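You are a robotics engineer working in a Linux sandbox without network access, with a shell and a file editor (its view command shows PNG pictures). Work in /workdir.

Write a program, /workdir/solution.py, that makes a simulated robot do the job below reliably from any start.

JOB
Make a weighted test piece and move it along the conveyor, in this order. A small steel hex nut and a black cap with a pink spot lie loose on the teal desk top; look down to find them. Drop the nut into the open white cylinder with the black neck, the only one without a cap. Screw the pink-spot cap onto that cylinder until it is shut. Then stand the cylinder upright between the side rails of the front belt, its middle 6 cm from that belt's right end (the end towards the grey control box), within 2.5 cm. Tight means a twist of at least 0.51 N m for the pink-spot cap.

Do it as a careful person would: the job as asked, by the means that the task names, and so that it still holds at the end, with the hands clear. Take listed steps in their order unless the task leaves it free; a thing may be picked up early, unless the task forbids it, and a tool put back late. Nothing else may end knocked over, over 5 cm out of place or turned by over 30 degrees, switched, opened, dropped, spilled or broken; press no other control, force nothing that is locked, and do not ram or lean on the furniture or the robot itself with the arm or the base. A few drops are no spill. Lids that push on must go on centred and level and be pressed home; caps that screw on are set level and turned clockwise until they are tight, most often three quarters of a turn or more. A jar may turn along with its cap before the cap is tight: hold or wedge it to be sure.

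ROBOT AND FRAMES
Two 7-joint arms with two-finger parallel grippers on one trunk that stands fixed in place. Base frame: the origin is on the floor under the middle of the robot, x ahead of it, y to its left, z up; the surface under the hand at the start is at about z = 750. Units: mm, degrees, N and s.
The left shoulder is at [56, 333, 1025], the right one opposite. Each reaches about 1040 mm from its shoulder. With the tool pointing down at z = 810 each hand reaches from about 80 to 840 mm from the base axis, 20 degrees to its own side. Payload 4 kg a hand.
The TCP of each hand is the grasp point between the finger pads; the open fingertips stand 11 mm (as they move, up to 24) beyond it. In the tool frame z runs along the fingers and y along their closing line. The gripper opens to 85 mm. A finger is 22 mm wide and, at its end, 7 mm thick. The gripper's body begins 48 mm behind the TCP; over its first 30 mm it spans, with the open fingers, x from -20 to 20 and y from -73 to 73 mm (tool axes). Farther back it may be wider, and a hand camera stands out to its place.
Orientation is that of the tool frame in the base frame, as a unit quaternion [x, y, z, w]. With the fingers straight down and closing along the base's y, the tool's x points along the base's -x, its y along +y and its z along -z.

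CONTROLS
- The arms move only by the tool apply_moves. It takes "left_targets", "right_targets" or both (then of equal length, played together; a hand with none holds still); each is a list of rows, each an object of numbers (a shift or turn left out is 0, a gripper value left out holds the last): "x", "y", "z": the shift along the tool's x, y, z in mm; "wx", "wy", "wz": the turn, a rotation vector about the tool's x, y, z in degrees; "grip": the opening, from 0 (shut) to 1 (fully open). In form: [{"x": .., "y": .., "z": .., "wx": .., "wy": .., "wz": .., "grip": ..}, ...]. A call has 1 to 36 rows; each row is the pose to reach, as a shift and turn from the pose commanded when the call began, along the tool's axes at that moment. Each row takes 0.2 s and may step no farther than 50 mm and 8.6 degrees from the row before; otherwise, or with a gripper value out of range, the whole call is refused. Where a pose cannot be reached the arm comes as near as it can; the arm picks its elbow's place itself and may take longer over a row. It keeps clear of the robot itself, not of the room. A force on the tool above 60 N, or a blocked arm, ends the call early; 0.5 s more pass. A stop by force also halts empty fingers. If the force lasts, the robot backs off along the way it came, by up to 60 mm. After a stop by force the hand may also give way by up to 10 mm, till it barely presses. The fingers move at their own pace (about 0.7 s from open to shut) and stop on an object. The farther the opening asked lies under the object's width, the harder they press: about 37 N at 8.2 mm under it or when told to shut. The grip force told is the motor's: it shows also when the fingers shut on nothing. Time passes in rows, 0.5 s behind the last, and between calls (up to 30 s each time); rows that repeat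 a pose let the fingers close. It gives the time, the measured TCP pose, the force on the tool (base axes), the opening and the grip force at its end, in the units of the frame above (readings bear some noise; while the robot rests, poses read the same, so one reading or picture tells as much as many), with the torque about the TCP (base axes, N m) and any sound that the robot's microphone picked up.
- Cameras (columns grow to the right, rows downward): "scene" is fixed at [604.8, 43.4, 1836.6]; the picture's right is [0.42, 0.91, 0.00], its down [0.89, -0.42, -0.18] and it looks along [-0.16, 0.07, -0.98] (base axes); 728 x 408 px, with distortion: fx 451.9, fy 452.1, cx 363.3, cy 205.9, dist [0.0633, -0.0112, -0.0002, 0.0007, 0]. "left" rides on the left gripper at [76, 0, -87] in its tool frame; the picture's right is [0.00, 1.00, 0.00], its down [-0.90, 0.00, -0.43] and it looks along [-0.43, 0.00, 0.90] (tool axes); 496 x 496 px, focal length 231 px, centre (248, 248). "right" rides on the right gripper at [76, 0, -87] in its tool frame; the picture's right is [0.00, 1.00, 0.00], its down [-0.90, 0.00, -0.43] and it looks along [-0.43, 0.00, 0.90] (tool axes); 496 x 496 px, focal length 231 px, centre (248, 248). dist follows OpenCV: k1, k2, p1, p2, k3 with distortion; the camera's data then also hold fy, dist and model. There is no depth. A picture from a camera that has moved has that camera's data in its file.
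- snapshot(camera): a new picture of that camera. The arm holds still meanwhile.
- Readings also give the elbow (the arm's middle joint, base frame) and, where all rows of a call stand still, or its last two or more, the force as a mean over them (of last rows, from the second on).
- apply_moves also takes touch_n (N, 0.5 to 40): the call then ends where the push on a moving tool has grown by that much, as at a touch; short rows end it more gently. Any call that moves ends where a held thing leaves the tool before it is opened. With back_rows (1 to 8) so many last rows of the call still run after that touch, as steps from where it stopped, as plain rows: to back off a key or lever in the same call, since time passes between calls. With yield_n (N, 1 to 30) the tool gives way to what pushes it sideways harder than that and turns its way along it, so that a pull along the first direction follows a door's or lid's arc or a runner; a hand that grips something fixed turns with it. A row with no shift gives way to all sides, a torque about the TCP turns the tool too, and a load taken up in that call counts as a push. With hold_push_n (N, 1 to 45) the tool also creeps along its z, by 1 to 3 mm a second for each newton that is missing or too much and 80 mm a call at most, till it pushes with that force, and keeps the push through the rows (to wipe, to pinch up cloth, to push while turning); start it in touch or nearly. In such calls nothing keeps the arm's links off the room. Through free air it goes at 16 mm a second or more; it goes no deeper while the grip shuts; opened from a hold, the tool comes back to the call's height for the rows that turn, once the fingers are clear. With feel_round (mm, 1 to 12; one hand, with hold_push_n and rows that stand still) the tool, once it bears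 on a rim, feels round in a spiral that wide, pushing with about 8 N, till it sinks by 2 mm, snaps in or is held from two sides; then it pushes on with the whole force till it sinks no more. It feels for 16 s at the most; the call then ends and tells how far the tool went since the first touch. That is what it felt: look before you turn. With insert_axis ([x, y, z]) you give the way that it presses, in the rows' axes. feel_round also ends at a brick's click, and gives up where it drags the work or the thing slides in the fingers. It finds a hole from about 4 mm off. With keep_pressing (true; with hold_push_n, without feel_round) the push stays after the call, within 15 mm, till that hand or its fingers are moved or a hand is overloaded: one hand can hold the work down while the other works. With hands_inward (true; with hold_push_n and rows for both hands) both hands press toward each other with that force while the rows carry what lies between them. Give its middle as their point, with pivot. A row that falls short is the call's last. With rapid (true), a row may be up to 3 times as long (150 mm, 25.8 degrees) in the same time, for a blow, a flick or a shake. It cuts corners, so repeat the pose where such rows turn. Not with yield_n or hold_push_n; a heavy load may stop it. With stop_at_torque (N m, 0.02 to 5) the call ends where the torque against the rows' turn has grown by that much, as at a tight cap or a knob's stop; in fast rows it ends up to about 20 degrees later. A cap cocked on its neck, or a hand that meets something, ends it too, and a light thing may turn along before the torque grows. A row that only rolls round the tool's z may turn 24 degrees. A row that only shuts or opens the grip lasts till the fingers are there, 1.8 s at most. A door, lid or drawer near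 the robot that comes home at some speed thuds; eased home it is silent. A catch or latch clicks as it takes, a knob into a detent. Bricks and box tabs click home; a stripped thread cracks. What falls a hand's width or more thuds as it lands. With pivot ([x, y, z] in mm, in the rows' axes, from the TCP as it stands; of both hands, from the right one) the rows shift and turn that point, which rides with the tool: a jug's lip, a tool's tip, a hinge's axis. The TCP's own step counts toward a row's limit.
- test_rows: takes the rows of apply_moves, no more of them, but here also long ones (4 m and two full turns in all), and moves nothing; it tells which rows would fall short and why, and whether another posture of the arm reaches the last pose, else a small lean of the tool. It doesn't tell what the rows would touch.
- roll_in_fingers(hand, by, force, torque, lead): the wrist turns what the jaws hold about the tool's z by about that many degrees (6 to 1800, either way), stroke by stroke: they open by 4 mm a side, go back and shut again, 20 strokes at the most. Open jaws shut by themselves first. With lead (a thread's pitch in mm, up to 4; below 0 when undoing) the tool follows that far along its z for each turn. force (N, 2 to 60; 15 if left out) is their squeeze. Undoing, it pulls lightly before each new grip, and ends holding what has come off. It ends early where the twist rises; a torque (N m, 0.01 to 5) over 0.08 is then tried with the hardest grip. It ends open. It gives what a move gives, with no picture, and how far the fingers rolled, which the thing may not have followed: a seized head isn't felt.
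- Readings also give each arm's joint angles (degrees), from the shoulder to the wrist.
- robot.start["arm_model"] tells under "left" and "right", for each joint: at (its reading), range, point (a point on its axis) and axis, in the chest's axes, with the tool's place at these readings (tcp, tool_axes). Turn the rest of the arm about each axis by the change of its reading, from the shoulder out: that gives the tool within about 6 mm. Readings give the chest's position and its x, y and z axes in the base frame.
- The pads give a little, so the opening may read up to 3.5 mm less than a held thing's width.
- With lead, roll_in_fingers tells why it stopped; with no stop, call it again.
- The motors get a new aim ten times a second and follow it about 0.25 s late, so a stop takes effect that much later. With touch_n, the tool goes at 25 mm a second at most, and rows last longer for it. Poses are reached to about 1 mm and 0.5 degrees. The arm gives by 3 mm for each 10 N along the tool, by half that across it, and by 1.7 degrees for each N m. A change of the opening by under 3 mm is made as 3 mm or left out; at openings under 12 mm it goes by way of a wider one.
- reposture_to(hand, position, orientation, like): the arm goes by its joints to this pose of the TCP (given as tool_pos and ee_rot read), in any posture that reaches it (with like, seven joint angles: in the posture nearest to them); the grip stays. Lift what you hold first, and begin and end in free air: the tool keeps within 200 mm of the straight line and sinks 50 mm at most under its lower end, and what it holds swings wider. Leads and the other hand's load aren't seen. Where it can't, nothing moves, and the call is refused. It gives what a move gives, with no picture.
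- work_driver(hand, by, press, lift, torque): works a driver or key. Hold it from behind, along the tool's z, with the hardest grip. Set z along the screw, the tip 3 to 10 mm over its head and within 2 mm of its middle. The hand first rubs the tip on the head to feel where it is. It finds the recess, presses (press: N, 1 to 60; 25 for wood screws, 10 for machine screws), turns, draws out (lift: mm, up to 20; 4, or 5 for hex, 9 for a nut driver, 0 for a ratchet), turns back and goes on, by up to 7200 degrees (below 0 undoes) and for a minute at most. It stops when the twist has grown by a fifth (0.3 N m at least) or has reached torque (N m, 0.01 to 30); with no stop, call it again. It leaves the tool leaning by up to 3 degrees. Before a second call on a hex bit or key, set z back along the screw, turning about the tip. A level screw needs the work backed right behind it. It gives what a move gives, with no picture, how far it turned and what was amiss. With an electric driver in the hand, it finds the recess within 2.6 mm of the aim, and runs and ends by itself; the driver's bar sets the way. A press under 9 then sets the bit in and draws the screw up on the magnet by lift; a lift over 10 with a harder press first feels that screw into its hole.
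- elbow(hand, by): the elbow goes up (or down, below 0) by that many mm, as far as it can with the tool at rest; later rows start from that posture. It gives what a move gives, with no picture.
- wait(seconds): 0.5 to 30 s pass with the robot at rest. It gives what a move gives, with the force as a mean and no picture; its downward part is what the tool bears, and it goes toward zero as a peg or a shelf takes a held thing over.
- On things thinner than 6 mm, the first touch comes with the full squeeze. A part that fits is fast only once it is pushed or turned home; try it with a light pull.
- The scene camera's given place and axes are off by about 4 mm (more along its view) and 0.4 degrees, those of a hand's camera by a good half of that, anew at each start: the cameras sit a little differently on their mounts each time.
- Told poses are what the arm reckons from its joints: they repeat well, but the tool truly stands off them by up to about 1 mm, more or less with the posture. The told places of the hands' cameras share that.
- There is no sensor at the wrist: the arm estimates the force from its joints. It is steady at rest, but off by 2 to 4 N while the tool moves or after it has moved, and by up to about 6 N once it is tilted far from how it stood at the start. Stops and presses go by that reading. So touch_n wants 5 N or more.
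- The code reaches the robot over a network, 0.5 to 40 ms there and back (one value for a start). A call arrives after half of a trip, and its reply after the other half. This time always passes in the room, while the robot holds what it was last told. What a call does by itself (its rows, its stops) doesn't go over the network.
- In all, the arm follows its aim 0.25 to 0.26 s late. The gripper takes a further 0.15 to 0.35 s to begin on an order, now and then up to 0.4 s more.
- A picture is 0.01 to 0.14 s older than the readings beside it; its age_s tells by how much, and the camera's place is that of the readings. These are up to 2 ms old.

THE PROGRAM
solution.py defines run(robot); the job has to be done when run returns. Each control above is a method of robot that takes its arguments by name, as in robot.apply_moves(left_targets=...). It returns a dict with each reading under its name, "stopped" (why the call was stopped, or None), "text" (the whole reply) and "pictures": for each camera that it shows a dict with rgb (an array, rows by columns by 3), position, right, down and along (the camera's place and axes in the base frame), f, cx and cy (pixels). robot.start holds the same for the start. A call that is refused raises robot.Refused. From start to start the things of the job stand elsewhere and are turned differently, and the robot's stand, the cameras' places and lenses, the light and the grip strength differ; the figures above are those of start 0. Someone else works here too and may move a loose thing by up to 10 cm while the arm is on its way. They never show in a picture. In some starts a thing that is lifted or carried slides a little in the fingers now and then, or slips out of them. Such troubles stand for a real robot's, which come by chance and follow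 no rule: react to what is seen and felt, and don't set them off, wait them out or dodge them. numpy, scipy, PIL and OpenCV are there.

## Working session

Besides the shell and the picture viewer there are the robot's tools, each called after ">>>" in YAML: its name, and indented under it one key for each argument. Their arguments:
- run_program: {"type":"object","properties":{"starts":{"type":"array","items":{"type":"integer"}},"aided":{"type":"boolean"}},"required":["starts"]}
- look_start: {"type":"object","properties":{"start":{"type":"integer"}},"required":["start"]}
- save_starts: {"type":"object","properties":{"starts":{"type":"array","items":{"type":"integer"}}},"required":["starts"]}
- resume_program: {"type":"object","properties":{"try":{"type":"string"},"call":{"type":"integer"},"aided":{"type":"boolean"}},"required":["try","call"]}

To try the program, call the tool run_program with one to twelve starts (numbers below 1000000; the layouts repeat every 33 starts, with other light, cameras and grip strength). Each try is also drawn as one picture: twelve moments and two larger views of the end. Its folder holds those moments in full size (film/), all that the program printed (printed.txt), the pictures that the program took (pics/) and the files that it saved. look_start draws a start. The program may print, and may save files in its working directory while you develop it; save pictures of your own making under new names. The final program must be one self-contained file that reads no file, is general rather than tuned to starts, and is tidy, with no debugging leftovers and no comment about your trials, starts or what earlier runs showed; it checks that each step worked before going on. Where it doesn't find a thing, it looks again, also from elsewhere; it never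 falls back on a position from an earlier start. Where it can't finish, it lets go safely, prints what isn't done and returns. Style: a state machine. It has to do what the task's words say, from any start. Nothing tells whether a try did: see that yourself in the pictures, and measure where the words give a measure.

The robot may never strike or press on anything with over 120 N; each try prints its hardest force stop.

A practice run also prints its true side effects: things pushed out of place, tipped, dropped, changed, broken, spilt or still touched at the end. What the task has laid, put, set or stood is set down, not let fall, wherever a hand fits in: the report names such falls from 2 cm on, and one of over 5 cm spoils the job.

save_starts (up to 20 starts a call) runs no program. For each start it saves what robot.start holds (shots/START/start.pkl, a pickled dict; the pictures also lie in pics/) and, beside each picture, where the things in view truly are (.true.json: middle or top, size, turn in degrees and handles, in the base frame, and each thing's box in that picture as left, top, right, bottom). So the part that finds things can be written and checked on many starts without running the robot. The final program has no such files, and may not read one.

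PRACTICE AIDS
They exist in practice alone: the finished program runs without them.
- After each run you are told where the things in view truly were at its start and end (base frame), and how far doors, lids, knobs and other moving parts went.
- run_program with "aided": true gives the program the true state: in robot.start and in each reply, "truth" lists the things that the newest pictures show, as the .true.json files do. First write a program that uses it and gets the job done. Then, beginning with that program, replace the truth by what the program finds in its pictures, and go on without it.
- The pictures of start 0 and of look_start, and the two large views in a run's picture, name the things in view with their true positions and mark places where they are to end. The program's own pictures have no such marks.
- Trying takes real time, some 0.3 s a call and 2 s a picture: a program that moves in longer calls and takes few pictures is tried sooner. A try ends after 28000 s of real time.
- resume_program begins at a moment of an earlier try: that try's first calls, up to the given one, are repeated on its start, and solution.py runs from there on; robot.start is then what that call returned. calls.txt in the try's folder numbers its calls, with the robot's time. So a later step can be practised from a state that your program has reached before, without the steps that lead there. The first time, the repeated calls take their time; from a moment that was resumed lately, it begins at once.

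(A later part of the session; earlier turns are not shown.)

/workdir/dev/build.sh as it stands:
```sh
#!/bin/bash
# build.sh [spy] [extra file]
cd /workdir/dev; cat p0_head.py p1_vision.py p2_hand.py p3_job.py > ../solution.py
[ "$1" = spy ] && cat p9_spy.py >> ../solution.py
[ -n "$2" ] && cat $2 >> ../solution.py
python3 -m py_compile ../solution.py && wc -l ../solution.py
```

```bash
cd /workdir && cat dev/p2_hand.py dev/p9_spy.py dev/ed.py
```

```text
# ---------------------------------------------------------------- moving

WIDE = 85.0
FINGERTIPS = np.array([0.0, 0.0, 23.0])  # in the tool frame, with the fingers nearly shut
OVERHEAD, CLEAR_OF_TRUNK = 1070.0, 340.0


class Trouble(Exception):
    """A step did not go as planned."""


class Overload(Trouble):
    """A hand ran into something."""


def attitude(yaw, tilt=0.0):
    """The tool's orientation. The camera is on the side away from yaw, and tilt swings the fingers towards that side."""
    return Rotation.from_euler("ZY", [yaw, 180.0 + tilt], degrees=True)


# The pose and posture through which the right hand changes between pointing down and pointing ahead.
SIDE_GATE = ((720, -330, OVERHEAD), attitude(180, 84), (0, 30, 0, 120, 0, -55, 0))


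class Hand:
    """One arm. Its moves are those of a working point: the fingertips, or the foot of the thing in the hand."""

    def __init__(self, robot, readings, name, shoulder, resting_place):
        self.robot, self.readings, self.name = robot, readings, name
        self.shoulder, self.resting_place = np.array(shoulder, float), np.array(resting_place, float)
        self.point = FINGERTIPS
        self.eye_error = np.zeros(3)

    def reading(self, key):
        return np.array(self.readings[f"{self.name}_{key}"], float)

    @property
    def rot(self):
        return Rotation.from_quat(self.reading("ee_rot"))

    @property
    def pos(self):
        return self.reading("tool_pos") + self.rot.apply(self.point)

    @property
    def yaw(self):
        return (bearing(self.rot.apply([0, 1, 0])) - 90) % 360

    @property
    def tilt(self):
        return math.degrees(math.atan2(self.rot.apply([1, 0, 0])[2], -self.rot.apply([0, 0, 1])[2]))

    @property
    def sideways(self):
        return self.tilt > 45

    @property
    def holding(self):
        return self.reading("opening") > 4 and self.reading("finger_force") > 10

    def easy_yaw(self, place):
        """The yaw at which the wrist is untwisted over that place."""
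        return 180 + bearing(np.asarray(place)[:2] - self.shoulder)

    def within_reach(self, place, z):
        """The nearest point to that one which the hand reaches with its fingers down."""
        arm = np.asarray(place)[:2] - self.shoulder
        reach = np.interp(z, [810, 930, 1050], [700, 670, 610])
        return at(self.shoulder + arm * min(1.0, reach / np.linalg.norm(arm)), z)

    def view(self):
        return View(self.robot.snapshot(camera=self.name)["pictures"][self.name], self.rot.apply(self.eye_error))

    def call(self, control, **arguments):
        try:
            reply = getattr(self.robot, control)(**arguments)
        except self.robot.Refused as refusal:
            raise Trouble(f"the {self.name} arm refused a move: {refusal}") from refusal
        self.readings.update(reply)
        if "its limit" in (reply["stopped"] or ""):
            raise Overload(f"the {self.name} hand ran into something")
        return reply

    def play(self, rows, **options):
        return self.call("apply_moves", **{f"{self.name}_targets": rows}, **options)

    def set_opening(self, width):
        self.play([{"grip": width / WIDE}])

    def follow(self, *points, yaw=None, tilt=None, opening=None, step=40.0, turn_step=7.5, **options):
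        """Goes through the points, turning evenly on the way; returns why it stopped early, or None."""
        angles = np.array([self.yaw, self.tilt])
        if tilt is None:
            tilt = 0.0 if abs(self.tilt) < 3 else self.tilt
        turn = np.array([self.yaw if yaw is None else yaw, tilt]) - angles
        path = np.array([self.pos, *points])
        lengths = np.linalg.norm(np.diff(path, axis=0), axis=1) + 1e-6
        poses = []
        for a, b, length in zip(path, path[1:], lengths):
            share = turn * length / lengths.sum()
            count = math.ceil(max(length / step, np.linalg.norm(share) / turn_step))
            poses += [(a + (b - a) * k / count, angles + share * k / count) for k in range(1, count + 1)]
            angles = angles + share
        while poses:
            origin, to_tool, first = self.reading("tool_pos"), self.rot.inv(), poses[0][1]
            rows = []
            while poses and len(rows) < 36 and np.linalg.norm(poses[0][1] - first) < 160:
                point, angles = poses.pop(0)
                rot = attitude(*angles)
                values = [*to_tool.apply(point - rot.apply(self.point) - origin), *(to_tool * rot).as_rotvec(degrees=True)]
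                rows.append(dict(zip(("x", "y", "z", "wx", "wy", "wz"), map(float, values))))
            if opening is not None:
                rows[0]["grip"] = opening / WIDE
            reply = self.play(rows, **options)
            if reply["stopped"]:
                return reply["stopped"]
            if "out of reach" in reply["text"] and np.linalg.norm(self.pos - point) > 4:
                return f"the {self.name} arm fell short"
        return None

    def move(self, *points, **options):
        """A move that nothing should stop."""
        stopped = self.follow(*points, **options)
        if stopped:
            raise Trouble(stopped)

    def rise(self, by, **options):
        self.move(self.pos + (0, 0, by), **options)

    def settle(self, point, within=1.0, **pose):
        """Moves to the point and corrects until the readings agree with it."""
        for attempt in range(6):
            self.move(point, **pose)
            if apart(self.pos, point) < within + 0.1 * attempt:
                break

    def feel(self, *points, force=8, step=2.0, **pose):
        """Moves slowly and stops at a touch; tells whether there was one."""
        stopped = self.follow(*points, step=step, touch_n=force, **pose)
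        if stopped and "asked" not in stopped:
            raise Trouble(stopped)
        return bool(stopped)

    def swing(self, tcp, rot, joints):
        """Swings the arm by its joints to that pose, in the posture nearest to the given one."""
        stopped = self.call("reposture_to", hand=self.name, position=[float(value) for value in tcp],
                            orientation=rot.as_quat().tolist(), like=[float(angle) for angle in joints])["stopped"]
        if stopped:
            raise Trouble(stopped)

    def hover(self, place):
        """Lifts the hand clear and holds it high over a place, fingers down and elbow up."""
        self.point, clear = FINGERTIPS, OVERHEAD - 80
        if self.sideways:
            self.follow(at(self.pos, clear))
            self.swing(*SIDE_GATE)
        elif self.pos[2] < clear - 10:
            self.move(self.within_reach(self.pos, clear))
        place = self.within_reach((max(place[0], CLEAR_OF_TRUNK), place[1]), OVERHEAD)
        yaw = self.easy_yaw(place)
        self.swing(place, attitude(yaw), [yaw - 180, 15, 0, 85, 0, 80, 0])

    def rest(self):
        if apart(self.pos, self.resting_place) > 10:
            self.hover(self.resting_place)

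    def sight(self, find, place, z, stand_off):
        """Locates a thing of height z from several sides, which also tells how the camera sits on its mount."""
        self.eye_error, shots = np.zeros(3), []
        for turn, aside in ((-60, 0), (0, -50), (0, 50), (55, 0)):
            yaw = self.easy_yaw(place) + turn
            lookout = place + stand_off * unit(yaw) + aside * unit(yaw + 90)
            self.move(self.within_reach(lookout, NECK_TOP + 30), yaw=yaw, opening=WIDE)
            view = self.view()
            shots.append((view.picture, self.rot))
            place = find(view, place)
            if place is None:
                return None
        for _ in range(2):
            equations, seen = [], []
            for picture, rot in shots:
                view = View(picture, rot.apply(self.eye_error))
                found, ray = find(view, place), at(place, z) - view.eye
                if found is None:
                    return None
                equations += list(np.c_[np.eye(2), np.c_[-np.eye(2), ray[:2] / ray[2]] @ rot.as_matrix()])
                seen += list(found)
            solution = np.linalg.lstsq(equations, seen, rcond=None)[0]
            place, self.eye_error = solution[:2], self.eye_error + solution[2:]
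        if np.abs(equations @ solution - seen).max() > 2.5 or np.linalg.norm(self.eye_error) > 20:
            self.eye_error = np.zeros(3)
            return None
        return place


class Grasp:
    """How a thing looked in the fingers when it was taken, so that a slide shows in a later picture."""

    def __init__(self, hand, thing):
        self.hand, self.thing, self.point = hand, thing, hand.point
        self.pattern = self.read(hand.view(), np.zeros(6))

    def read(self, view, slide):
        marks = self.point + slide[:3] + Rotation.from_rotvec(slide[3:], degrees=True).apply(self.thing.marks)
        values = view.read(self.thing.quality, self.hand.reading("tool_pos") + self.hand.rot.apply(marks))
        return np.nan_to_num((values - values.mean()) / (values.std() + 0.01))

    def slide(self, view):
        """The thing's shift and turn in the tool frame; None if it isn't recognised."""
        def misfit(amounts):
            return np.mean((self.read(view, amounts @ self.thing.freedoms) - self.pattern) ** 2)

        count = len(self.thing.freedoms)
        best = np.zeros(count)
        for size in (3.0, -1.5):
            simplex = best + np.vstack([np.zeros(count), size * np.eye(count)])
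            best = optimize.minimize(misfit, best, method="Nelder-Mead", options={"initial_simplex": simplex, "xatol": 0.03}).x
        return best @ self.thing.freedoms if misfit(best) < 0.4 else None


# ======== dev only
import json, sys as _sys
class Spy:
    def __init__(s, robot):
        s.r=robot; s.start=robot.start; s.Refused=robot.Refused; s.T={}; s.n=0; s.calls=0; s.last=robot.start; s.note(robot.start); s.f=open('log.txt','w')
    def note(s,r):
        for t in r.get('truth',[]):
            n={'nut':'nut','pink-spot cap':'cap','pink-topped cylinder':'cyl','front belt right end':'goal'}.get(t['name'])
            if n: s.T[n]=(t.get('centre') or t['top'])+[t['yaw'],t.get('tilt',0)]
    def who(s):
        f=_sys._getframe(); out=[]
        while f:
            if isinstance(f.f_locals.get('self'),Job) and f.f_code.co_name not in('run','<genexpr>'): out.append(f.f_code.co_name)
            f=f.f_back
        return out[-1] if out else '?'
    def log(s,*a): print(*a,file=s.f,flush=True)
    def snapshot(s,camera):
        r=s.r.snapshot(camera=camera); s.note(r); p=r['pictures'][camera]; s.calls+=1
        f=f'd{s.n:02d}_{s.who()}_{camera}'; s.n+=1; s.log(f'#{s.calls} SNAP',f)
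        cv2.imwrite(f+'.png',p['rgb'][...,::-1])
        d={k:(v.tolist() if hasattr(v,'tolist') else v) for k,v in p.items() if k!='rgb'}; d['T']=s.T
        if camera!='scene':
            h=getattr(s.job,camera); d.update(tcp=list(s.last[camera+'_tool_pos']),rot=list(s.last[camera+'_ee_rot']),opening=s.last[camera+'_opening'],shift=h.rot.apply(h.eye_error).tolist(),point=list(map(float,h.point)))
        d['thing']=s.job.thing.name
        for k in ('place','cylinder','belt_end','heading'):
            v=getattr(s.job,k); d[k]=None if v is None else np.asarray(v).tolist()
        json.dump(d,open(f+'.json','w')); return r
    def __getattr__(s,name):
        def call(**kw):
            s.calls+=1
            try: r=s.last=getattr(s.r,name)(**kw)
            except s.Refused as e: s.log('REFUSED',name,e); raise
            s.note(r); h=kw.get('hand') or ('right' if 'right_targets' in kw else 'left'); H=getattr(s.job,h); H.readings.update(r)
            s.log(f'#{s.calls}',r['clock'],s.who(),name[0]+h[0].upper(),np.round(H.pos,1).tolist(),f'y{H.yaw:.0f} t{H.tilt:.0f}','F',[round(x) for x in r[h+'_force']],'Tz',r['left_wrist_torque'][2],r['right_wrist_torque'][2],'o',r[h+'_opening'],round(r[h+'_finger_force']),'q',[round(x) for x in r[h+'_joint angles']],'|',*[f"{n}{[round(x) for x in s.T[n]]}" for n in ('nut','cap','cyl') if n in s.T],'|',r['stopped'] or '',{k:v for k,v in r.items() if not k.startswith(('left_','right_','chest','left joints','right joints','stop')) and k not in ('text','truth','pictures','clock')} or '')
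            return r
        return call
def run(robot):
    s=Spy(robot); s.job=Job(s)
    import builtins
    globals()['print']=lambda *a,**k:(builtins.print(*a,**k) if 'file' in k else (builtins.print(*a),s.log('PRINT',*a)))
    def tap(owner,name):
        f=owner[name] if isinstance(owner,dict) else getattr(owner,name)
        def g(*a,**k):
            r=f(*a,**k); s.log('TAP',name,None if r is None else np.round(np.array(r,float),2).tolist()); return r
        owner.__setitem__(name,g) if isinstance(owner,dict) else setattr(owner,name,g)
    tap(Grasp,'slide'); tap(Job,'turn_cap'); tap(Hand,'sight'); tap(globals(),'nut_glint'); tap(globals(),'pink_top')
    globals().get('body',Job.run)(s.job)
    j=s.job; s.log('END',j.left.eye_error,j.right.eye_error,j.belt_end,j.heading,j.cylinder,j.turned,s.T)
import sys
def sub(f,a,b,n=1):
    s=open('/workdir/dev/'+f).read()
    assert s.count(a)==n,(f,s.count(a),a[:70])
    open('/workdir/dev/'+f,'w').write(s.replace(a,b))
def between(f,a,b,new):
    s=open('/workdir/dev/'+f).read()
    assert s.count(a)==1,(f,s.count(a),a)
    i=s.index(a); j=s.index(b,i+len(a)) if b else len(s)
    open('/workdir/dev/'+f,'w').write(s[:i]+new+s[j:])
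```

```bash
cd /workdir && cat dev/p3_job.py
```

```text
# ---------------------------------------------------------------- the job

# Marks are the points of a held thing (tool axes, from its foot) at which its colour quality is watched.
# Freedoms are the slides that the hand's camera can tell apart, and most_slide (mm) what can be made up for.
Thing = namedtuple("Thing", "name likeness fit opening widths fingers_over_desk marks quality freedoms most_slide")
NUT = Thing("nut", nut_likeness, fit_nut, opening=36.0, widths=(4.0, 21.0), fingers_over_desk=3.0,
            marks=at(grid((-10, 0), (4.5, 4), 0.5).reshape(-1, 2), -NUT_HEIGHT), quality=TEAL,
            freedoms=np.array([[0.82, 0, 0.57, 0, 0, 0]]), most_slide=2.0)
CAP = Thing("cap", cap_likeness, fit_cap, opening=56.0, widths=(33.0, 39.0), fingers_over_desk=4.7,
            marks=ring(np.zeros(2), np.arange(5.0, 16.6, 0.5)[:, None], 3 - CAP_HEIGHT, ALL_ROUND).reshape(-1, 3),
            quality=PINK, freedoms=np.eye(6)[[0, 1, 2, 4, 5]], most_slide=6.0)

BELT_LOOKOUTS = ((560, -170), (600, -400), (450, -50), (680, -250))
DESK_LOOKOUTS = ((340, -50), (380, -330), (380, 280), (450, -120), (280, -400))
NECK_YAW = 205.0              # both hands meet at the cylinder turned like this
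STROKE_YAWS = (250.0, 160.0)  # between these the left hand turns clear of the right
HOLD_POSE = {"yaw": NECK_YAW, "tilt": 84.0}  # of the right hand, low enough to fit under the left
CARRY_POSE = {"yaw": 225.0, "tilt": 70.0}    # of the right hand, within its reach all along the belt
GRIP_HEIGHT = 40.0            # of the right hand over the cylinder's foot
GIVE = 0.75                   # mm for each N, of an arm while both hands hold the same thing
TIGHT, FIRM = 0.62, 0.8       # N m: the least twist that passes, with a margin, and the twist aimed at


class State(Enum):
    FIND_BELT = "finding the belt's end"
    FIND_CYLINDER = "finding the cylinder"
    SEARCH = "searching the desk"
    PICK = "picking up"
    PUT_BY = "putting down within the left hand's reach"
    BRING = "bringing to the cylinder"
    AIM = "aiming at the neck"
    DROP_NUT = "dropping the nut"
    CHECK_NUT = "looking into the cylinder"
    SET_CAP = "setting the cap on the neck"
    HOLD = "taking hold of the cylinder"
    START_THREAD = "starting the cap on its thread"
    SCREW = "screwing the cap down"
    TAKE_CAP_BACK = "taking the cap off again"
    TIGHTEN = "tightening the cap"
    CARRY = "carrying the cylinder"
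    INSPECT = "checking how the cylinder stands"
    DONE = "done"


# Where each state leads after a trouble; any other state is simply tried again.
RECOVERY = {
    State.PICK: State.SEARCH,
    State.PUT_BY: State.SEARCH,
    State.BRING: State.SEARCH,
    State.AIM: State.SEARCH,
    State.DROP_NUT: State.CHECK_NUT,
    State.CHECK_NUT: State.SEARCH,
    State.SET_CAP: State.SEARCH,
    State.START_THREAD: State.TAKE_CAP_BACK,
    State.SCREW: State.TAKE_CAP_BACK,
    State.CARRY: State.INSPECT,
}
MOST_TROUBLES, MOST_STEPS = 8, 150


class Job:
    """The state machine. Each state is the method of its name and returns the next state."""

    def __init__(self, robot):
        readings = dict(robot.start)
        self.robot = robot
        self.left = Hand(robot, readings, "left", shoulder=(56, 333), resting_place=(420, 480))
        self.right = Hand(robot, readings, "right", shoulder=(56, -333), resting_place=(400, -620))
        self.to_do = ["drop the nut into the cylinder", "screw the cap on", "stand the cylinder at the belt's right end"]
        self.belt_end = self.heading = self.cylinder = self.empty_glint = None
        self.thing, self.place, self.picker = NUT, None, self.left
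        self.false_leads, self.grasp, self.fresh_grips = [], None, 0
        self.cap_axis, self.turned = None, 0.0

    def run(self):
        state, troubles = State.FIND_BELT, Counter()
        for _ in range(MOST_STEPS):
            try:
                state = getattr(self, state.name.lower())()
            except Trouble as trouble:
                print(f"Trouble while {state.value}: {trouble}.")
                troubles.update([state, type(trouble)])
                if troubles[state] >= (MOST_TROUBLES if state in RECOVERY else 3) or troubles[Overload] >= 3:
                    break
                state = RECOVERY.get(state, state)
            if state is State.DONE:
                print("The test piece is made and stands at the belt's right end.")
                return
        self.let_go()
        print("Not done: " + "; ".join(self.to_do) + ".")

    # Places and looks

    def on_belt(self, along, across=0.0):
        """A place by its distance from the belt's right end and from its middle line, away from the robot."""
        return self.belt_end + along * unit(self.heading) + across * unit(self.heading - 90)

    def belt_places(self):
        """Wherever the cylinder may stand on the belt."""
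        lattice = grid((270, 0), (260, 20), 2)
        return self.on_belt(lattice[..., :1], lattice[..., 1:])

    def doorstep(self):
        """The place on the desk in front of the cylinder, where things are lifted to its height."""
        return self.cylinder - 40 * unit(self.heading) - 170 * unit(self.heading - 90)

    def other(self, hand):
        return self.right if hand is self.left else self.left

    def look_from(self, hand, place):
        self.other(hand).rest()
        hand.hover(place)
        return hand.view()

    def scene_view(self):
        return View(self.robot.snapshot(camera="scene")["pictures"]["scene"])

    def belt_views(self):
        yield from (View(self.robot.start["pictures"][camera]) for camera in ("right", "scene"))
        yield from (self.look_from(self.right, place) for place in BELT_LOOKOUTS)

    def desk_views(self):
        if self.place is not None:
            yield self.look_from(self.picker, self.picker.pos)
        yield self.scene_view()
        for place in DESK_LOOKOUTS:
            yield self.look_from(self.left if place[1] > -100 else self.right, place)

    def leads(self, view, centre, reach):
        """Where the thing may lie on the desk in front of the conveyor, the likeliest place first."""
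        places = grid(centre, reach, 2)
        in_front = (places - self.belt_end) @ unit(self.heading - 90) < -85
        return peaks(places, self.thing.likeness(view, places) * in_front, 0.2)

    def close_look(self, view):
        """The thing's exact place and the yaws that can take it."""
        for lead in self.leads(view, self.place, 120) + [self.place]:
            found = self.thing.fit(view, lead)
            if found:
                return found
        self.false_leads.append(self.place)
        raise Trouble(f"the {self.thing.name} isn't where it was seen")

    def find_open_cylinder(self, view, near):
        return find_cylinder(view, grid(near, 110, 2), open_cylinder_edges, 0.5)

    def peer_into_cylinder(self):
        """Passes the left hand's camera straight over the mouth; returns how much glints inside."""
        left = self.left
        left.point = FINGERTIPS
        left.move(at(left.pos, NECK_TOP + 22), at(self.cylinder + 76 * unit(NECK_YAW), NECK_TOP + 22),
                  yaw=NECK_YAW, opening=WIDE)
        glint = nut_glint(left.view(), self.cylinder)
        left.move(at(self.doorstep(), NECK_TOP + 30))
        return glint

    # States

    def find_belt(self):
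        def find_plates(view, near):
            found = find_belt_end(view, near - 90 * unit(self.heading), 40, 0.36)
            if found is None:
                return None
            self.belt_end, self.heading = found
            return self.on_belt(90)

        self.left.rest()
        for view in self.belt_views():
            found = find_belt_end(view, (680, -200), (280, 340), 0.22)
            if found:
                self.belt_end, self.heading = found
                self.right.hover(self.belt_end)
                plates = self.right.sight(find_plates, self.on_belt(90), RAIL_TOP, stand_off=45)
                if plates is not None:
                    self.belt_end += plates - self.on_belt(90)
                    return State.FIND_CYLINDER
        raise Trouble("it isn't in sight")

    def find_cylinder(self):
        for along, across in ((400, -60), (250, -60), (550, -60), (100, -60)):
            view = self.look_from(self.left, self.on_belt(along, across))
            near = find_cylinder(view, self.belt_places(), open_cylinder_edges, 0.3)
            if near is not None:
                self.cylinder = self.left.sight(self.find_open_cylinder, near, NECK_TOP - 10, stand_off=25)
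                if self.cylinder is not None:
                    self.empty_glint = self.peer_into_cylinder()
                    return State.SEARCH
        raise Trouble("it isn't in sight")

    def search(self):
        if self.picker.holding:
            return State.PUT_BY
        for view in self.desk_views():
            for lead in self.leads(view, (410, -80), (240, 540)):
                if all(apart(lead, place) > 15 for place in self.false_leads):
                    self.place = lead
                    return State.PICK
        self.false_leads = []
        raise Trouble(f"the {self.thing.name} isn't in sight")

    def pick(self):
        thing, place = self.thing, self.place
        hand = self.picker = self.left if apart(place, self.left.shoulder) < 685 else self.right
        self.other(hand).rest()
        hand.point = FINGERTIPS
        easy = hand.easy_yaw(place)
        tilt = min(0.0, (apart(place, hand.shoulder) - 300) / 5)  # close to its shoulder the hand has to lean
        height = max(hand.pos[2], DESK + 60)
        hand.move(at(hand.pos, height), at(place, min(height, DESK + 100)), at(place, DESK + 60),
                  yaw=easy, tilt=tilt, opening=WIDE)
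        view = hand.view()
        self.place, yaws = self.close_look(view)
        if apart(self.place, place) > 30:
            return State.PICK

        place = self.place
        yaw = min((yaw for yaw in yaws if abs(yaw - easy) <= 90),
                  key=lambda yaw: crowding(view, place, yaw, thing.opening) + abs(yaw - easy) / 1500)
        hand.move(at(place, DESK + 50), yaw=yaw, opening=thing.opening)
        hand.move(at(place, DESK + 20), step=15)
        self.place, _ = self.close_look(hand.view())
        if apart(self.place, place) > 4:
            return State.PICK

        hand.settle(at(self.place, DESK + 14))
        if not hand.feel(at(self.place, DESK - 10), step=2.5) or hand.pos[2] > DESK + 4:
            raise Trouble("the fingers didn't come down on the desk")
        hand.move(at(self.place, hand.pos[2] + thing.fingers_over_desk))
        hand.set_opening(0)
        if not thing.widths[0] < hand.reading("opening") < thing.widths[1]:
            hand.set_opening(thing.opening)
            raise Trouble(f"the fingers missed the {thing.name}")
        hand.point = hand.rot.inv().apply(at(self.place, DESK) - hand.reading("tool_pos")) * (1, 0, 1)
        self.false_leads, self.grasp = [], Grasp(hand, thing)
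        hand.rise(20, step=10)
        return State.BRING if hand is self.left and tilt == 0 else State.PUT_BY

    def put_by(self):
        hand = self.picker
        if hand.pos[2] > RAIL_TOP:
            hand.move(at(hand.pos, NECK_TOP + 25), at(self.doorstep(), NECK_TOP + 25))
            if hand.feel(at(self.doorstep(), DESK + 20), force=12, step=10):
                raise Trouble("something is in the way")
        middle = self.on_belt(220, -240)
        hand.move(at(middle, DESK + 20), yaw=hand.easy_yaw(middle))
        view = hand.view()
        self.place = min((middle - distance * unit(hand.yaw + side) for distance in (40, 80) for side in (0, -45, 45)),
                         key=lambda place: crowding(view, place, hand.yaw, 10))
        hand.move(at(self.place, DESK + 20))
        hand.feel(at(self.place, DESK - 8))
        hand.rise(1)
        hand.set_opening(self.thing.opening)
        hand.rise(60)
        return State.PICK

    def bring(self):
        self.left.move(at(self.doorstep(), DESK + 20), yaw=NECK_YAW)
        self.left.move(at(self.doorstep(), NECK_TOP + 28))
        return State.AIM

    def aim(self):
        left = self.left
        left.move(at(self.cylinder + 25 * unit(NECK_YAW), NECK_TOP + 28))
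        view = left.view()
        if not left.holding:
            raise Trouble(f"the {self.thing.name} is no longer in the hand")
        before, now = self.cylinder, self.find_open_cylinder(view, self.cylinder)
        if now is None:
            raise Trouble("the cylinder isn't where it was seen")
        self.cylinder = now
        if apart(before, now) > 4:
            return State.AIM
        slide = self.grasp.slide(view)
        if slide is None or np.linalg.norm(slide[:3]) > self.thing.most_slide or abs(slide[4]) > 4:
            self.fresh_grips += 1
            if self.fresh_grips <= 3:
                raise Trouble(f"the {self.thing.name} has slid in the fingers")
        if slide is not None:
            left.point = self.grasp.point + slide[:3] * (1, 0, 1)
        return State.DROP_NUT if self.thing is NUT else State.SET_CAP

    def drop_nut(self):
        left = self.left
        left.move(at(self.cylinder, NECK_TOP + 14))
        left.settle(at(self.cylinder, NECK_TOP + 6), within=0.6, step=4)
        left.feel(at(self.cylinder, NECK_TOP - 6), force=6, step=1.5)
        left.rise(1)
        left.set_opening(30)
        return State.CHECK_NUT

    def check_nut(self):
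        if self.left.holding:
            return State.PUT_BY
        if not self.peer_into_cylinder() > self.empty_glint + 0.35:
            raise Trouble("the nut isn't in it")
        self.to_do.pop(0)
        self.thing, self.place, self.fresh_grips = CAP, None, 0
        return State.SEARCH

    def set_cap(self):
        self.left.settle(at(self.cylinder, NECK_TOP + 8))
        self.lower_cap()
        self.left.rise(0.5)
        return State.HOLD

    def hold(self):
        if self.right.sideways:
            self.release_cylinder()
        else:
            self.right.swing(*SIDE_GATE)
            self.right.swing(at(self.cylinder + 170 * unit(NECK_YAW), BELT + 160), attitude(**HOLD_POSE),
                             (40, 50, -20, 100, -30, -70, 30))
        self.grip_cylinder(HOLD_POSE)
        return State.START_THREAD

    def start_thread(self):
        left, across = self.left, unit(NECK_YAW + 90)
        for attempt in range(3):
            if attempt or left.pos[2] > NECK_TOP - 4:
                left.play([{}] * 5, hold_push_n=8, feel_round=4 + 2 * attempt)
            axis = self.cylinder + (left.pos[:2] - self.cylinder) @ across * across
            left.point = left.rot.inv().apply(at(axis, left.pos[2]) - left.reading("tool_pos"))
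            self.cap_axis, self.turned = axis, 0.0
            self.turn_cap(left.yaw - STROKE_YAWS[1], press=3)
            if self.cap_is_fast():
                return State.SCREW
            left.move(at(self.cylinder, left.pos[2]), yaw=NECK_YAW)
            self.lower_cap()
        raise Trouble("the thread didn't take")

    def screw(self):
        while self.turned < 900:
            self.regrip_cap(STROKE_YAWS[0])
            if self.turn_cap(STROKE_YAWS[0] - STROKE_YAWS[1]) > 0.35:
                if self.turned < 150:
                    raise Trouble("the cap binds too early")
                return State.TIGHTEN
        raise Trouble("the cap turns on without getting tight")

    def take_cap_back(self):
        for _ in range(6):
            if self.left.holding and not self.cap_is_fast():
                self.release_cylinder()
                self.right.rest()
                return State.PUT_BY
            self.regrip_cap(STROKE_YAWS[1])
            self.turn_cap(STROKE_YAWS[1] - STROKE_YAWS[0], torque=1.0)
        raise Trouble("the cap doesn't come off")

    def tighten(self):
        left, twist = self.left, 0.0
        for press in (0, 0, 0, 15, 20):  # pressed on the belt, the cylinder turns along less easily
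            self.regrip_cap(STROKE_YAWS[0])
            twist = max(twist, self.turn_cap(36, turn_step=2, torque=1.05, press=press))
            if twist >= FIRM:
                break
        if twist < TIGHT:
            raise Trouble(f"the twist is only {twist:.2f} N m")
        self.to_do.pop(0)
        left.set_opening(50)
        left.move(at(left.pos, SHUT_TOP + 70))
        left.move(at(left.resting_place, OVERHEAD - 30), yaw=left.easy_yaw(left.resting_place))
        return State.INSPECT

    def inspect(self):
        right = self.right
        self.release_cylinder()
        for back, height in ((70, 35), (70, 100), (90, 160)):
            right.follow(at(self.cylinder + back * unit(CARRY_POSE["yaw"]), BELT + height), opening=WIDE, **CARRY_POSE)
            view = right.view()
            place = find_cylinder(view, self.belt_places(), side_edges, 0.4)
            if place is not None and pink_top(view, place) > 0.08:
                self.cylinder = place
                if apart(place, self.on_belt(GOAL_FROM_END)) > 12:
                    return State.CARRY
                right.follow(at(right.pos, BELT + 160))
                return State.DONE
        raise Trouble("it isn't seen upright and capped on the belt")

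    def carry(self):
        right = self.right
        self.grip_cylinder(CARRY_POSE)
        try:
            right.rise(7, step=3)
            if right.feel(at(self.on_belt(GOAL_FROM_END), right.pos[2]), force=18, step=12, **CARRY_POSE):
                raise Trouble("it caught on something")
        finally:
            self.cylinder = right.pos[:2]
        return State.INSPECT

    # Parts of states

    def lower_cap(self):
        if not self.left.feel(at(self.left.pos, NECK_TOP - 25), step=1.5):
            raise Trouble("the cap didn't meet the neck")

    def turn_cap(self, by, turn_step=6, torque=0.55, press=0):
        """Turns the cap clockwise along its thread, up to that torque and pressing by so many N; returns the twist."""
        def twist():
            return (left.reading("wrist_torque")[2] - self.right.reading("wrist_torque")[2]) / 2

        left = self.left
        if press:
            left.rise(-GIVE * press, step=3)
        yaw, slack = left.yaw, twist()
        stopped = left.follow(left.pos - (0, 0, THREAD_PITCH * by / 360), yaw=yaw - by, turn_step=turn_step,
                              stop_at_torque=torque)
        self.turned += yaw - left.yaw
        if stopped and "torque" not in stopped:
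            raise Trouble(stopped)
        reached = torque if stopped else twist() - slack
        if press and not stopped:
            left.rise(GIVE * press, step=3)
        return reached

    def cap_is_fast(self):
        """Pulls lightly at the cap. If the thread holds, the cylinder comes along and is set down again."""
        left, right = self.left, self.right
        low, gap = left.pos[2], left.pos[2] - right.pos[2]
        for _ in range(4):
            if left.feel(left.pos + (0, 0, 6), force=12) or left.pos[2] > low + 4.5:
                break
        if left.pos[2] - right.pos[2] > gap + 2.5:
            return False
        self.lower_cap()
        return True

    def regrip_cap(self, yaw):
        left = self.left
        left.set_opening(50)
        left.point = FINGERTIPS + (0, 0, 1.5)
        left.settle(at(self.cap_axis, SHUT_TOP - CAP_HEIGHT), yaw=yaw)
        left.set_opening(0)
        if not CAP.widths[0] < left.reading("opening") < CAP.widths[1]:
            raise Trouble("the fingers missed the cap")

    def grip_cylinder(self, pose):
        """The right hand takes the cylinder from the side, just above the rails."""
        right = self.right
        right.point = attitude(**pose).inv().apply([0, 0, -GRIP_HEIGHT])
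        right.move(at(self.cylinder + 60 * unit(pose["yaw"]), BELT + 15), opening=WIDE, **pose)
        if right.feel(at(self.cylinder, BELT), force=12, step=5, **pose):
            raise Trouble("the right hand met something on its way to the cylinder")
        right.set_opening(0)
        if abs(right.reading("opening") - 2 * BODY_RADIUS) > 4:
            raise Trouble("the right hand missed the cylinder")

    def release_cylinder(self):
        """The right hand stands the cylinder on the belt, if it holds it, and draws back from it."""
        right = self.right
        if right.sideways and right.holding:
            right.feel(at(right.pos, BELT - 5), force=7, step=1)
            right.set_opening(WIDE)
        if right.sideways and apart(right.pos, self.cylinder) < 45:
            right.follow(right.pos + at(50 * unit(right.yaw), 12), step=15)

    def let_go(self):
        """Leaves everything safe when the job can't be finished."""
        def free_picker():
            if self.picker.pos[2] < NECK_TOP and apart(self.picker.pos, self.cylinder) < BODY_RADIUS:
                self.picker.set_opening(50)
            else:
                self.put_by()

        steps = [free_picker] if self.picker.holding else []
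        for step in steps + [self.left.rest, self.release_cylinder, self.right.rest]:
            try:
                step()
            except Trouble as trouble:
                print(f"Trouble while letting go: {trouble}.")


def run(robot):
    Job(robot).run()
```

```bash
cd /workdir && dev/build.sh && tail -5 solution.py && ls; cat dev/x_drop.py dev/lg.py dev/sum.py
```

```text
947 ../solution.py
                print(f"Trouble while letting go: {trouble}.")


def run(robot):
    Job(robot).run()
__pycache__
dev
pics
runs
shots
solution.py
start0
summ.py

def body(j):
    j.left.eye_error=np.array(EYE); j.belt_end=np.array([597.,-188.]); j.heading=90.; j.cylinder=np.array([600.,289.])
    s=j.robot
    for k in range(10):
        st=State.SEARCH
        for _ in range(12):
            try: st=getattr(j,st.name.lower())()
            except Trouble as t: print('T',t); st=State.SEARCH
            if st is State.BRING: break
        else: return
        p=np.array([370,-180+30*(k%2)]); z=(930,860)[k%2]
        j.left.move(at(p,770),at(p,z),yaw=150)
        j.left.set_opening(40); s.wait(seconds=2); j.look_from(j.left,p); j.scene_view()
        print('DROP',z,np.array(s.T['nut'])-[*p,0,0,0])
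EYE=[1.63357521, 1.2588558, 1.6208882]
#!/usr/bin/env python3
# lg.py run from to [fields: q T] 
import sys,glob,re
d=sorted(glob.glob('/workdir/runs/'+sys.argv[1]+('' if 'start' in sys.argv[1] else '*')))[-1]; a,b=int(sys.argv[2]),int(sys.argv[3]); keep=sys.argv[4:] 
n=0;lastT=None
for l in open(d+'/log.txt'):
    l=l.rstrip(); m=re.match(r'#(\d+)',l)
    if m: n=int(m[1])
    if not a<=n<=b: continue
    if ' | ' in l or '| |' in l:
        p=l.split('|'); h=p[0]
        if 'q' not in keep: h=re.sub(r'q \[.*?\] ','',h)
        if 'Tz' not in keep: h=re.sub(r'Tz \S+ \S+ ','',h)
        T=' '.join(x for x in re.findall(r'\w+\[.*?\]',p[1]) if x[:3] in keep)
        l=h+(T if T!=lastT else '')+p[2][:130]; lastT=T
        l=re.sub(r'stopped in row (\d+) \(\w+ hand\): ',r'r\1 ',l); l=re.sub(r'; the comm.*','',l); l=l.replace(', ',',').replace('the force on the tool changed by as much as was asked','TOUCH').replace(' t0','').replace(' t-0','')
    print(l[:400])
#!/usr/bin/env python3
import sys,glob,re,ast
for d in sorted(glob.glob('/workdir/runs/'+sys.argv[1]+'*')):
    L=open(d+'/log.txt').read().split('\n'); print('==',d[14:])
    taps={}
    for l in L:
        if l.startswith('TAP'): taps.setdefault(l.split()[1],[]).append(l.split(None,2)[2].replace(', ',','))
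    print(' ; '.join(k+' '+' '.join(v) for k,v in taps.items()))
    T=lambda l,n:(lambda m: m and ast.literal_eval(m[1]))(re.search(n+r'(\[.*?\])',l))
    dn=[l for l in L if ' drop_nut a' in l]
    if dn and T(dn[-1],'nut'): print(' drop',re.search(r'\[.*?\]',dn[-2])[0],T(dn[-2],'nut'),T(dn[-2],'cyl'),'->',T(dn[-1],'nut'),T(dn[-1],'cyl'))
    sc=[l for l in L if ' set_cap a' in l]
    if sc: print(' set',re.search(r'\[.*?\]',sc[-1])[0],T(sc[-1],'cap'),T(sc[-1],'cyl'),'felt' if any('first touch' in l for l in L) else '')
    e=[l for l in L if l.startswith('END')]
    if e:
        s=re.sub(r'(\.\d)\d+(?!e)',r'\1',e[0].split('{')[0]); t=ast.literal_eval('{'+e[0].split('{',1)[1])
        rel=''
        if sc and T(sc[-1],'cap'): rel='REL %d'%((T(sc[-1],'cap')[3]-T(sc[-1],'cyl')[3]-t['cap'][3]+t['cyl'][3])%360)
        print(' ',re.sub(r'\s+',' ',s),rel,t.get('goal'),t.get('cyl'))
```

>>> run_program:
  starts: [33,36,38,40]

```text
start 33: the program ran to its end; ended at 231 s after 129 calls; force stops 0; side effects: none; picture: runs/025_start33/film.png
truly, at the start (base frame, mm): nut middle [304.0, -63.0, 754.0], turned 73.0 degrees; pink-topped cylinder middle [650.0, 289.0, 864.0], turned -90.0 degrees; front belt right end top [648.0, -130.0, 829.0], turned -90.0 degrees; pink-spot cap middle [470.0, -70.0, 756.0], turned -90.0 degrees; front idler wheel middle [641.0, 309.0, 801.0], turned to 0.0 degrees (shut 0.0, open 360.0); front drive wheel middle [640.0, -166.0, 801.0], turned to 0.0 degrees (shut 0.0, open 360.0)
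truly, at the end (base frame, mm): nut middle [651.0, -127.0, 837.0], turned 61.0 degrees; pink-topped cylinder middle [649.0, -128.0, 864.0], turned -175.0 degrees; front belt right end top [648.0, -130.0, 829.0], turned -90.0 degrees; pink-spot cap middle [649.0, -128.0, 896.0], turned -11.0 degrees; front drive wheel middle [640.0, -166.0, 801.0], turned to 0.0 degrees (shut 0.0, open 360.0); sensor lead middle [634.0, -178.0, 759.0]; control lead middle [729.0, -187.0, 788.0]; speed table note middle [569.0, -271.0, 751.0], its own corners [[516.0, -221.0, 750.0], [516.0, -321.0, 750.0], [621.0, -321.0, 750.0], [621.0, -221.0, 750.0]], 100% lying open; power switch middle [609.0, -360.0, 796.0], turned to 11.0 degrees (shut -11.0, open 11.0); pin note middle [661.0, -261.0, 750.0], its own corners [[637.0, -220.0, 750.0], [656.0, -308.0, 750.0], [686.0, -301.0, 750.0], [667.0, -213.0, 750.0]], 100% lying open; front belt selector middle [546.0, -372.0, 802.0], turned to 0.0 degrees (shut -45.0, open 45.0); wiring list middle [807.0, -256.0, 750.0], turned -87.0 degrees; rear drive wheel middle [893.0, -154.0, 801.0], turned to 0.0 degrees (shut 0.0, open 360.0); front idler wheel middle [641.0, 309.0, 801.0], turned to 0.0 degrees (shut 0.0, open 360.0); mains cord middle [725.0, -428.0, 757.0]; black laptop middle [803.0, -428.0, 760.0], turned -80.0 degrees
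truly, parts that move: front idler wheel turns from 0 (shut) to 360 (open) degrees: 0 at the start, 0 to 0 on the way, 0 at the end; front drive wheel turns from 0 (shut) to 360 (open) degrees: 0 at the start, 0 to 0 on the way, 0 at the end; power switch turns from -11 (shut) to 11 (open) degrees: 11 at the start, 11 to 11 on the way, 11 at the end; front belt selector turns from -45 (shut) to 45 (open) degrees: 0 at the start, 0 to 0 on the way, 0 at the end; rear belt selector turns from -45 (shut) to 45 (open) degrees: 0 at the start, 0 to 0 on the way, 0 at the end; jog button slides from 0 (shut) to 3 (open) mm: -0 at the start, -0 to -0 on the way, -0 at the end; rear drive wheel turns from 0 (shut) to 360 (open) degrees: 0 at the start, 0 to 0 on the way, 0 at the end; rear idler wheel turns from 0 (shut) to 360 (open) degrees: 0 at the start, 0 to 0 on the way, 0 at the end
The test piece is made and stands at the belt's right end.

start 36: the program ran to its end; ended at 196 s after 115 calls; force stops 0; side effects: none; picture: runs/025_start36/film.png
truly, at the start (base frame, mm): nut middle [436.0, -128.0, 754.0], turned -87.0 degrees; pink-topped cylinder middle [600.0, 289.0, 864.0], turned -90.0 degrees; front belt right end top [598.0, -130.0, 829.0], turned -90.0 degrees; front idler wheel middle [591.0, 309.0, 801.0], turned to 0.0 degrees (shut 0.0, open 360.0); pink-spot cap middle [420.0, -70.0, 756.0], turned -90.0 degrees; front drive wheel middle [590.0, -166.0, 801.0], turned to 0.0 degrees (shut 0.0, open 360.0)
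truly, at the end (base frame, mm): nut middle [533.0, 271.0, 765.0], turned 70.0 degrees; pink-topped cylinder middle [600.0, 289.0, 864.0], turned -90.0 degrees; front belt right end top [598.0, -130.0, 829.0], turned -90.0 degrees; blue-spot cap middle [511.0, -667.0, 821.0], turned -90.0 degrees; mode dial middle [496.0, -569.0, 802.0], turned to 0.0 degrees (shut 0.0, open 60.0); green-spot cap middle [511.0, -739.0, 821.0], turned -40.0 degrees; emergency stop button middle [558.0, -571.0, 819.0], slid to 0.0 (shut 0.0, open 6.0); speed dial middle [496.0, -504.0, 802.0], turned to 90.0 degrees (shut 0.0, open 180.0); yellow-spot cap middle [579.0, -667.0, 821.0], turned 10.0 degrees; blue-topped cylinder middle [511.0, -667.0, 789.0], turned -90.0 degrees; orange-spot cap middle [579.0, -739.0, 821.0], turned 60.0 degrees; green-topped cylinder middle [511.0, -739.0, 789.0], turned -40.0 degrees; reset button middle [559.0, -520.0, 794.0], slid to -0.0 (shut 0.0, open 3.0); rear belt selector middle [496.0, -438.0, 802.0], turned to 0.0 degrees (shut -45.0, open 45.0); yellow-topped cylinder middle [579.0, -667.0, 789.0], turned 10.0 degrees; jog button middle [559.0, -485.0, 794.0], slid to -0.0 (shut 0.0, open 3.0)
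truly, parts that move: front idler wheel turns from 0 (shut) to 360 (open) degrees: 0 at the start, 0 to 0 on the way, 0 at the end; front drive wheel turns from 0 (shut) to 360 (open) degrees: 0 at the start, 0 to 0 on the way, 0 at the end; power switch turns from -11 (shut) to 11 (open) degrees: 11 at the start, 11 to 11 on the way, 11 at the end; front belt selector turns from -45 (shut) to 45 (open) degrees: 0 at the start, 0 to 0 on the way, 0 at the end; rear drive wheel turns from 0 (shut) to 360 (open) degrees: 0 at the start, 0 to 0 on the way, 0 at the end; rear belt selector turns from -45 (shut) to 45 (open) degrees: 0 at the start, 0 to 0 on the way, 0 at the end; jog button slides from 0 (shut) to 3 (open) mm: -0 at the start, -0 to -0 on the way, -0 at the end; mode dial turns from 0 (shut) to 60 (open) degrees: 0 at the start, 0 to 0 on the way, 0 at the end
Trouble while bringing to the cylinder: stopped in row 10 (left hand): the held thing left the tool; the commanded pose is now the measured one.
Trouble while picking up: the nut isn't where it was seen.
Trouble while aiming at the neck: stopped in row 4 (left hand): the held thing left the tool; the commanded pose is now the measured one.
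Trouble while searching the desk: the nut isn't in sight.
Trouble while searching the desk: the nut isn't in sight.
Trouble while searching the desk: the nut isn't in sight.
Not done: drop the nut into the cylinder; screw the cap on; stand the cylinder at the belt's right end.

start 38: the program ran to its end; ended at 226 s after 117 calls; force stops 0; side effects: none; picture: runs/025_start38/film.png
truly, at the start (base frame, mm): nut middle [361.0, -228.0, 754.0], turned -61.0 degrees; pink-topped cylinder middle [700.0, 289.0, 864.0], turned -90.0 degrees; front belt right end top [698.0, -130.0, 829.0], turned -90.0 degrees; front idler wheel middle [691.0, 309.0, 801.0], turned to 0.0 degrees (shut 0.0, open 360.0); pink-spot cap middle [520.0, -70.0, 756.0], turned -90.0 degrees
truly, at the end (base frame, mm): nut middle [701.0, -129.0, 837.0], turned 7.0 degrees; pink-topped cylinder middle [700.0, -127.0, 864.0], turned -112.0 degrees; front belt right end top [698.0, -130.0, 829.0], turned -90.0 degrees; pink-spot cap middle [700.0, -127.0, 896.0], turned 51.0 degrees; front drive wheel middle [690.0, -166.0, 801.0], turned to 0.0 degrees (shut 0.0, open 360.0); sensor lead middle [684.0, -178.0, 759.0]; control lead middle [779.0, -187.0, 788.0]; speed table note middle [619.0, -271.0, 751.0], its own corners [[566.0, -221.0, 750.0], [566.0, -321.0, 750.0], [671.0, -321.0, 750.0], [671.0, -221.0, 750.0]], 100% lying open; pin note middle [711.0, -261.0, 750.0], its own corners [[687.0, -220.0, 750.0], [706.0, -308.0, 750.0], [736.0, -301.0, 750.0], [717.0, -213.0, 750.0]], 100% lying open; wiring list middle [857.0, -256.0, 750.0], turned -87.0 degrees; rear drive wheel middle [943.0, -154.0, 801.0], turned to 0.0 degrees (shut 0.0, open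 360.0); mains cord middle [775.0, -428.0, 757.0]; front idler wheel middle [691.0, 309.0, 801.0], turned to 0.0 degrees (shut 0.0, open 360.0); black laptop middle [853.0, -428.0, 760.0], turned -80.0 degrees; laptop lid middle [986.0, -405.0, 885.0], turned to 100.9 degrees (shut 0.0, open 135.0); sealed antistatic sachet middle [986.0, -254.0, 753.0], turned -81.0 degrees
truly, parts that move: front idler wheel turns from 0 (shut) to 360 (open) degrees: 0 at the start, 0 to 0 on the way, 0 at the end; front drive wheel turns from 0 (shut) to 360 (open) degrees: 0 at the start, 0 to 0 on the way, 0 at the end; power switch turns from -11 (shut) to 11 (open) degrees: 11 at the start, 11 to 11 on the way, 11 at the end; front belt selector turns from -45 (shut) to 45 (open) degrees: 0 at the start, 0 to 0 on the way, 0 at the end; rear belt selector turns from -45 (shut) to 45 (open) degrees: 0 at the start, 0 to 0 on the way, 0 at the end; jog button slides from 0 (shut) to 3 (open) mm: -0 at the start, -0 to -0 on the way, -0 at the end; speed dial turns from 0 (shut) to 180 (open) degrees: 90 at the start, 90 to 90 on the way, 90 at the end; rear drive wheel turns from 0 (shut) to 360 (open) degrees: 0 at the start, 0 to 0 on the way, 0 at the end
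The test piece is made and stands at the belt's right end.

start 40: the program ran to its end; ended at 250 s after 143 calls; force stops 0; side effects: none; picture: runs/025_start40/film.png
truly, at the start (base frame, mm): nut middle [277.0, -257.0, 754.0], turned 54.0 degrees; pink-topped cylinder middle [650.0, 239.0, 864.0], turned -90.0 degrees; front belt right end top [648.0, -180.0, 829.0], turned -90.0 degrees; pink-spot cap middle [470.0, -120.0, 756.0], turned -90.0 degrees; front idler wheel middle [641.0, 259.0, 801.0], turned to 0.0 degrees (shut 0.0, open 360.0)
truly, at the end (base frame, mm): pink-topped cylinder middle [645.0, -179.0, 864.0], turned -120.0 degrees; pink-spot cap middle [645.0, -179.0, 896.0], turned 34.0 degrees; front drive wheel middle [640.0, -216.0, 801.0], turned to 0.0 degrees (shut 0.0, open 360.0); sensor lead middle [634.0, -228.0, 759.0]; control lead middle [729.0, -237.0, 788.0]; speed table note middle [569.0, -321.0, 751.0], its own corners [[516.0, -271.0, 750.0], [516.0, -371.0, 750.0], [621.0, -371.0, 750.0], [621.0, -271.0, 750.0]], 100% lying open; power switch middle [609.0, -410.0, 796.0], turned to 11.0 degrees (shut -11.0, open 11.0); pin note middle [661.0, -311.0, 750.0], its own corners [[637.0, -270.0, 750.0], [656.0, -358.0, 750.0], [686.0, -351.0, 750.0], [667.0, -263.0, 750.0]], 100% lying open; front belt selector middle [546.0, -422.0, 802.0], turned to 0.0 degrees (shut -45.0, open 45.0); rear belt selector middle [546.0, -488.0, 802.0], turned to 0.0 degrees (shut -45.0, open 45.0); wiring list middle [807.0, -306.0, 750.0], turned -87.0 degrees; rear drive wheel middle [893.0, -204.0, 801.0], turned to 0.0 degrees (shut 0.0, open 360.0); jog button middle [609.0, -535.0, 794.0], slid to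 -0.0 (shut 0.0, open 3.0); mains cord middle [724.0, -478.0, 757.0]; speed dial middle [546.0, -554.0, 802.0], turned to 90.0 degrees (shut 0.0, open 180.0); front idler wheel middle [641.0, 259.0, 801.0], turned to 0.0 degrees (shut 0.0, open 360.0)
truly, parts that move: front idler wheel turns from 0 (shut) to 360 (open) degrees: 0 at the start, 0 to 0 on the way, 0 at the end; front drive wheel turns from 0 (shut) to 360 (open) degrees: 0 at the start, 0 to 0 on the way, 0 at the end; power switch turns from -11 (shut) to 11 (open) degrees: 11 at the start, 11 to 11 on the way, 11 at the end; front belt selector turns from -45 (shut) to 45 (open) degrees: 0 at the start, 0 to 0 on the way, 0 at the end; rear drive wheel turns from 0 (shut) to 360 (open) degrees: 0 at the start, 0 to 0 on the way, 0 at the end; rear belt selector turns from -45 (shut) to 45 (open) degrees: 0 at the start, 0 to 0 on the way, 0 at the end; jog button slides from 0 (shut) to 3 (open) mm: -0 at the start, -0 to -0 on the way, -0 at the end; mode dial turns from 0 (shut) to 60 (open) degrees: 0 at the start, 0 to 0 on the way, 0 at the end
The test piece is made and stands at the belt's right end.
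```

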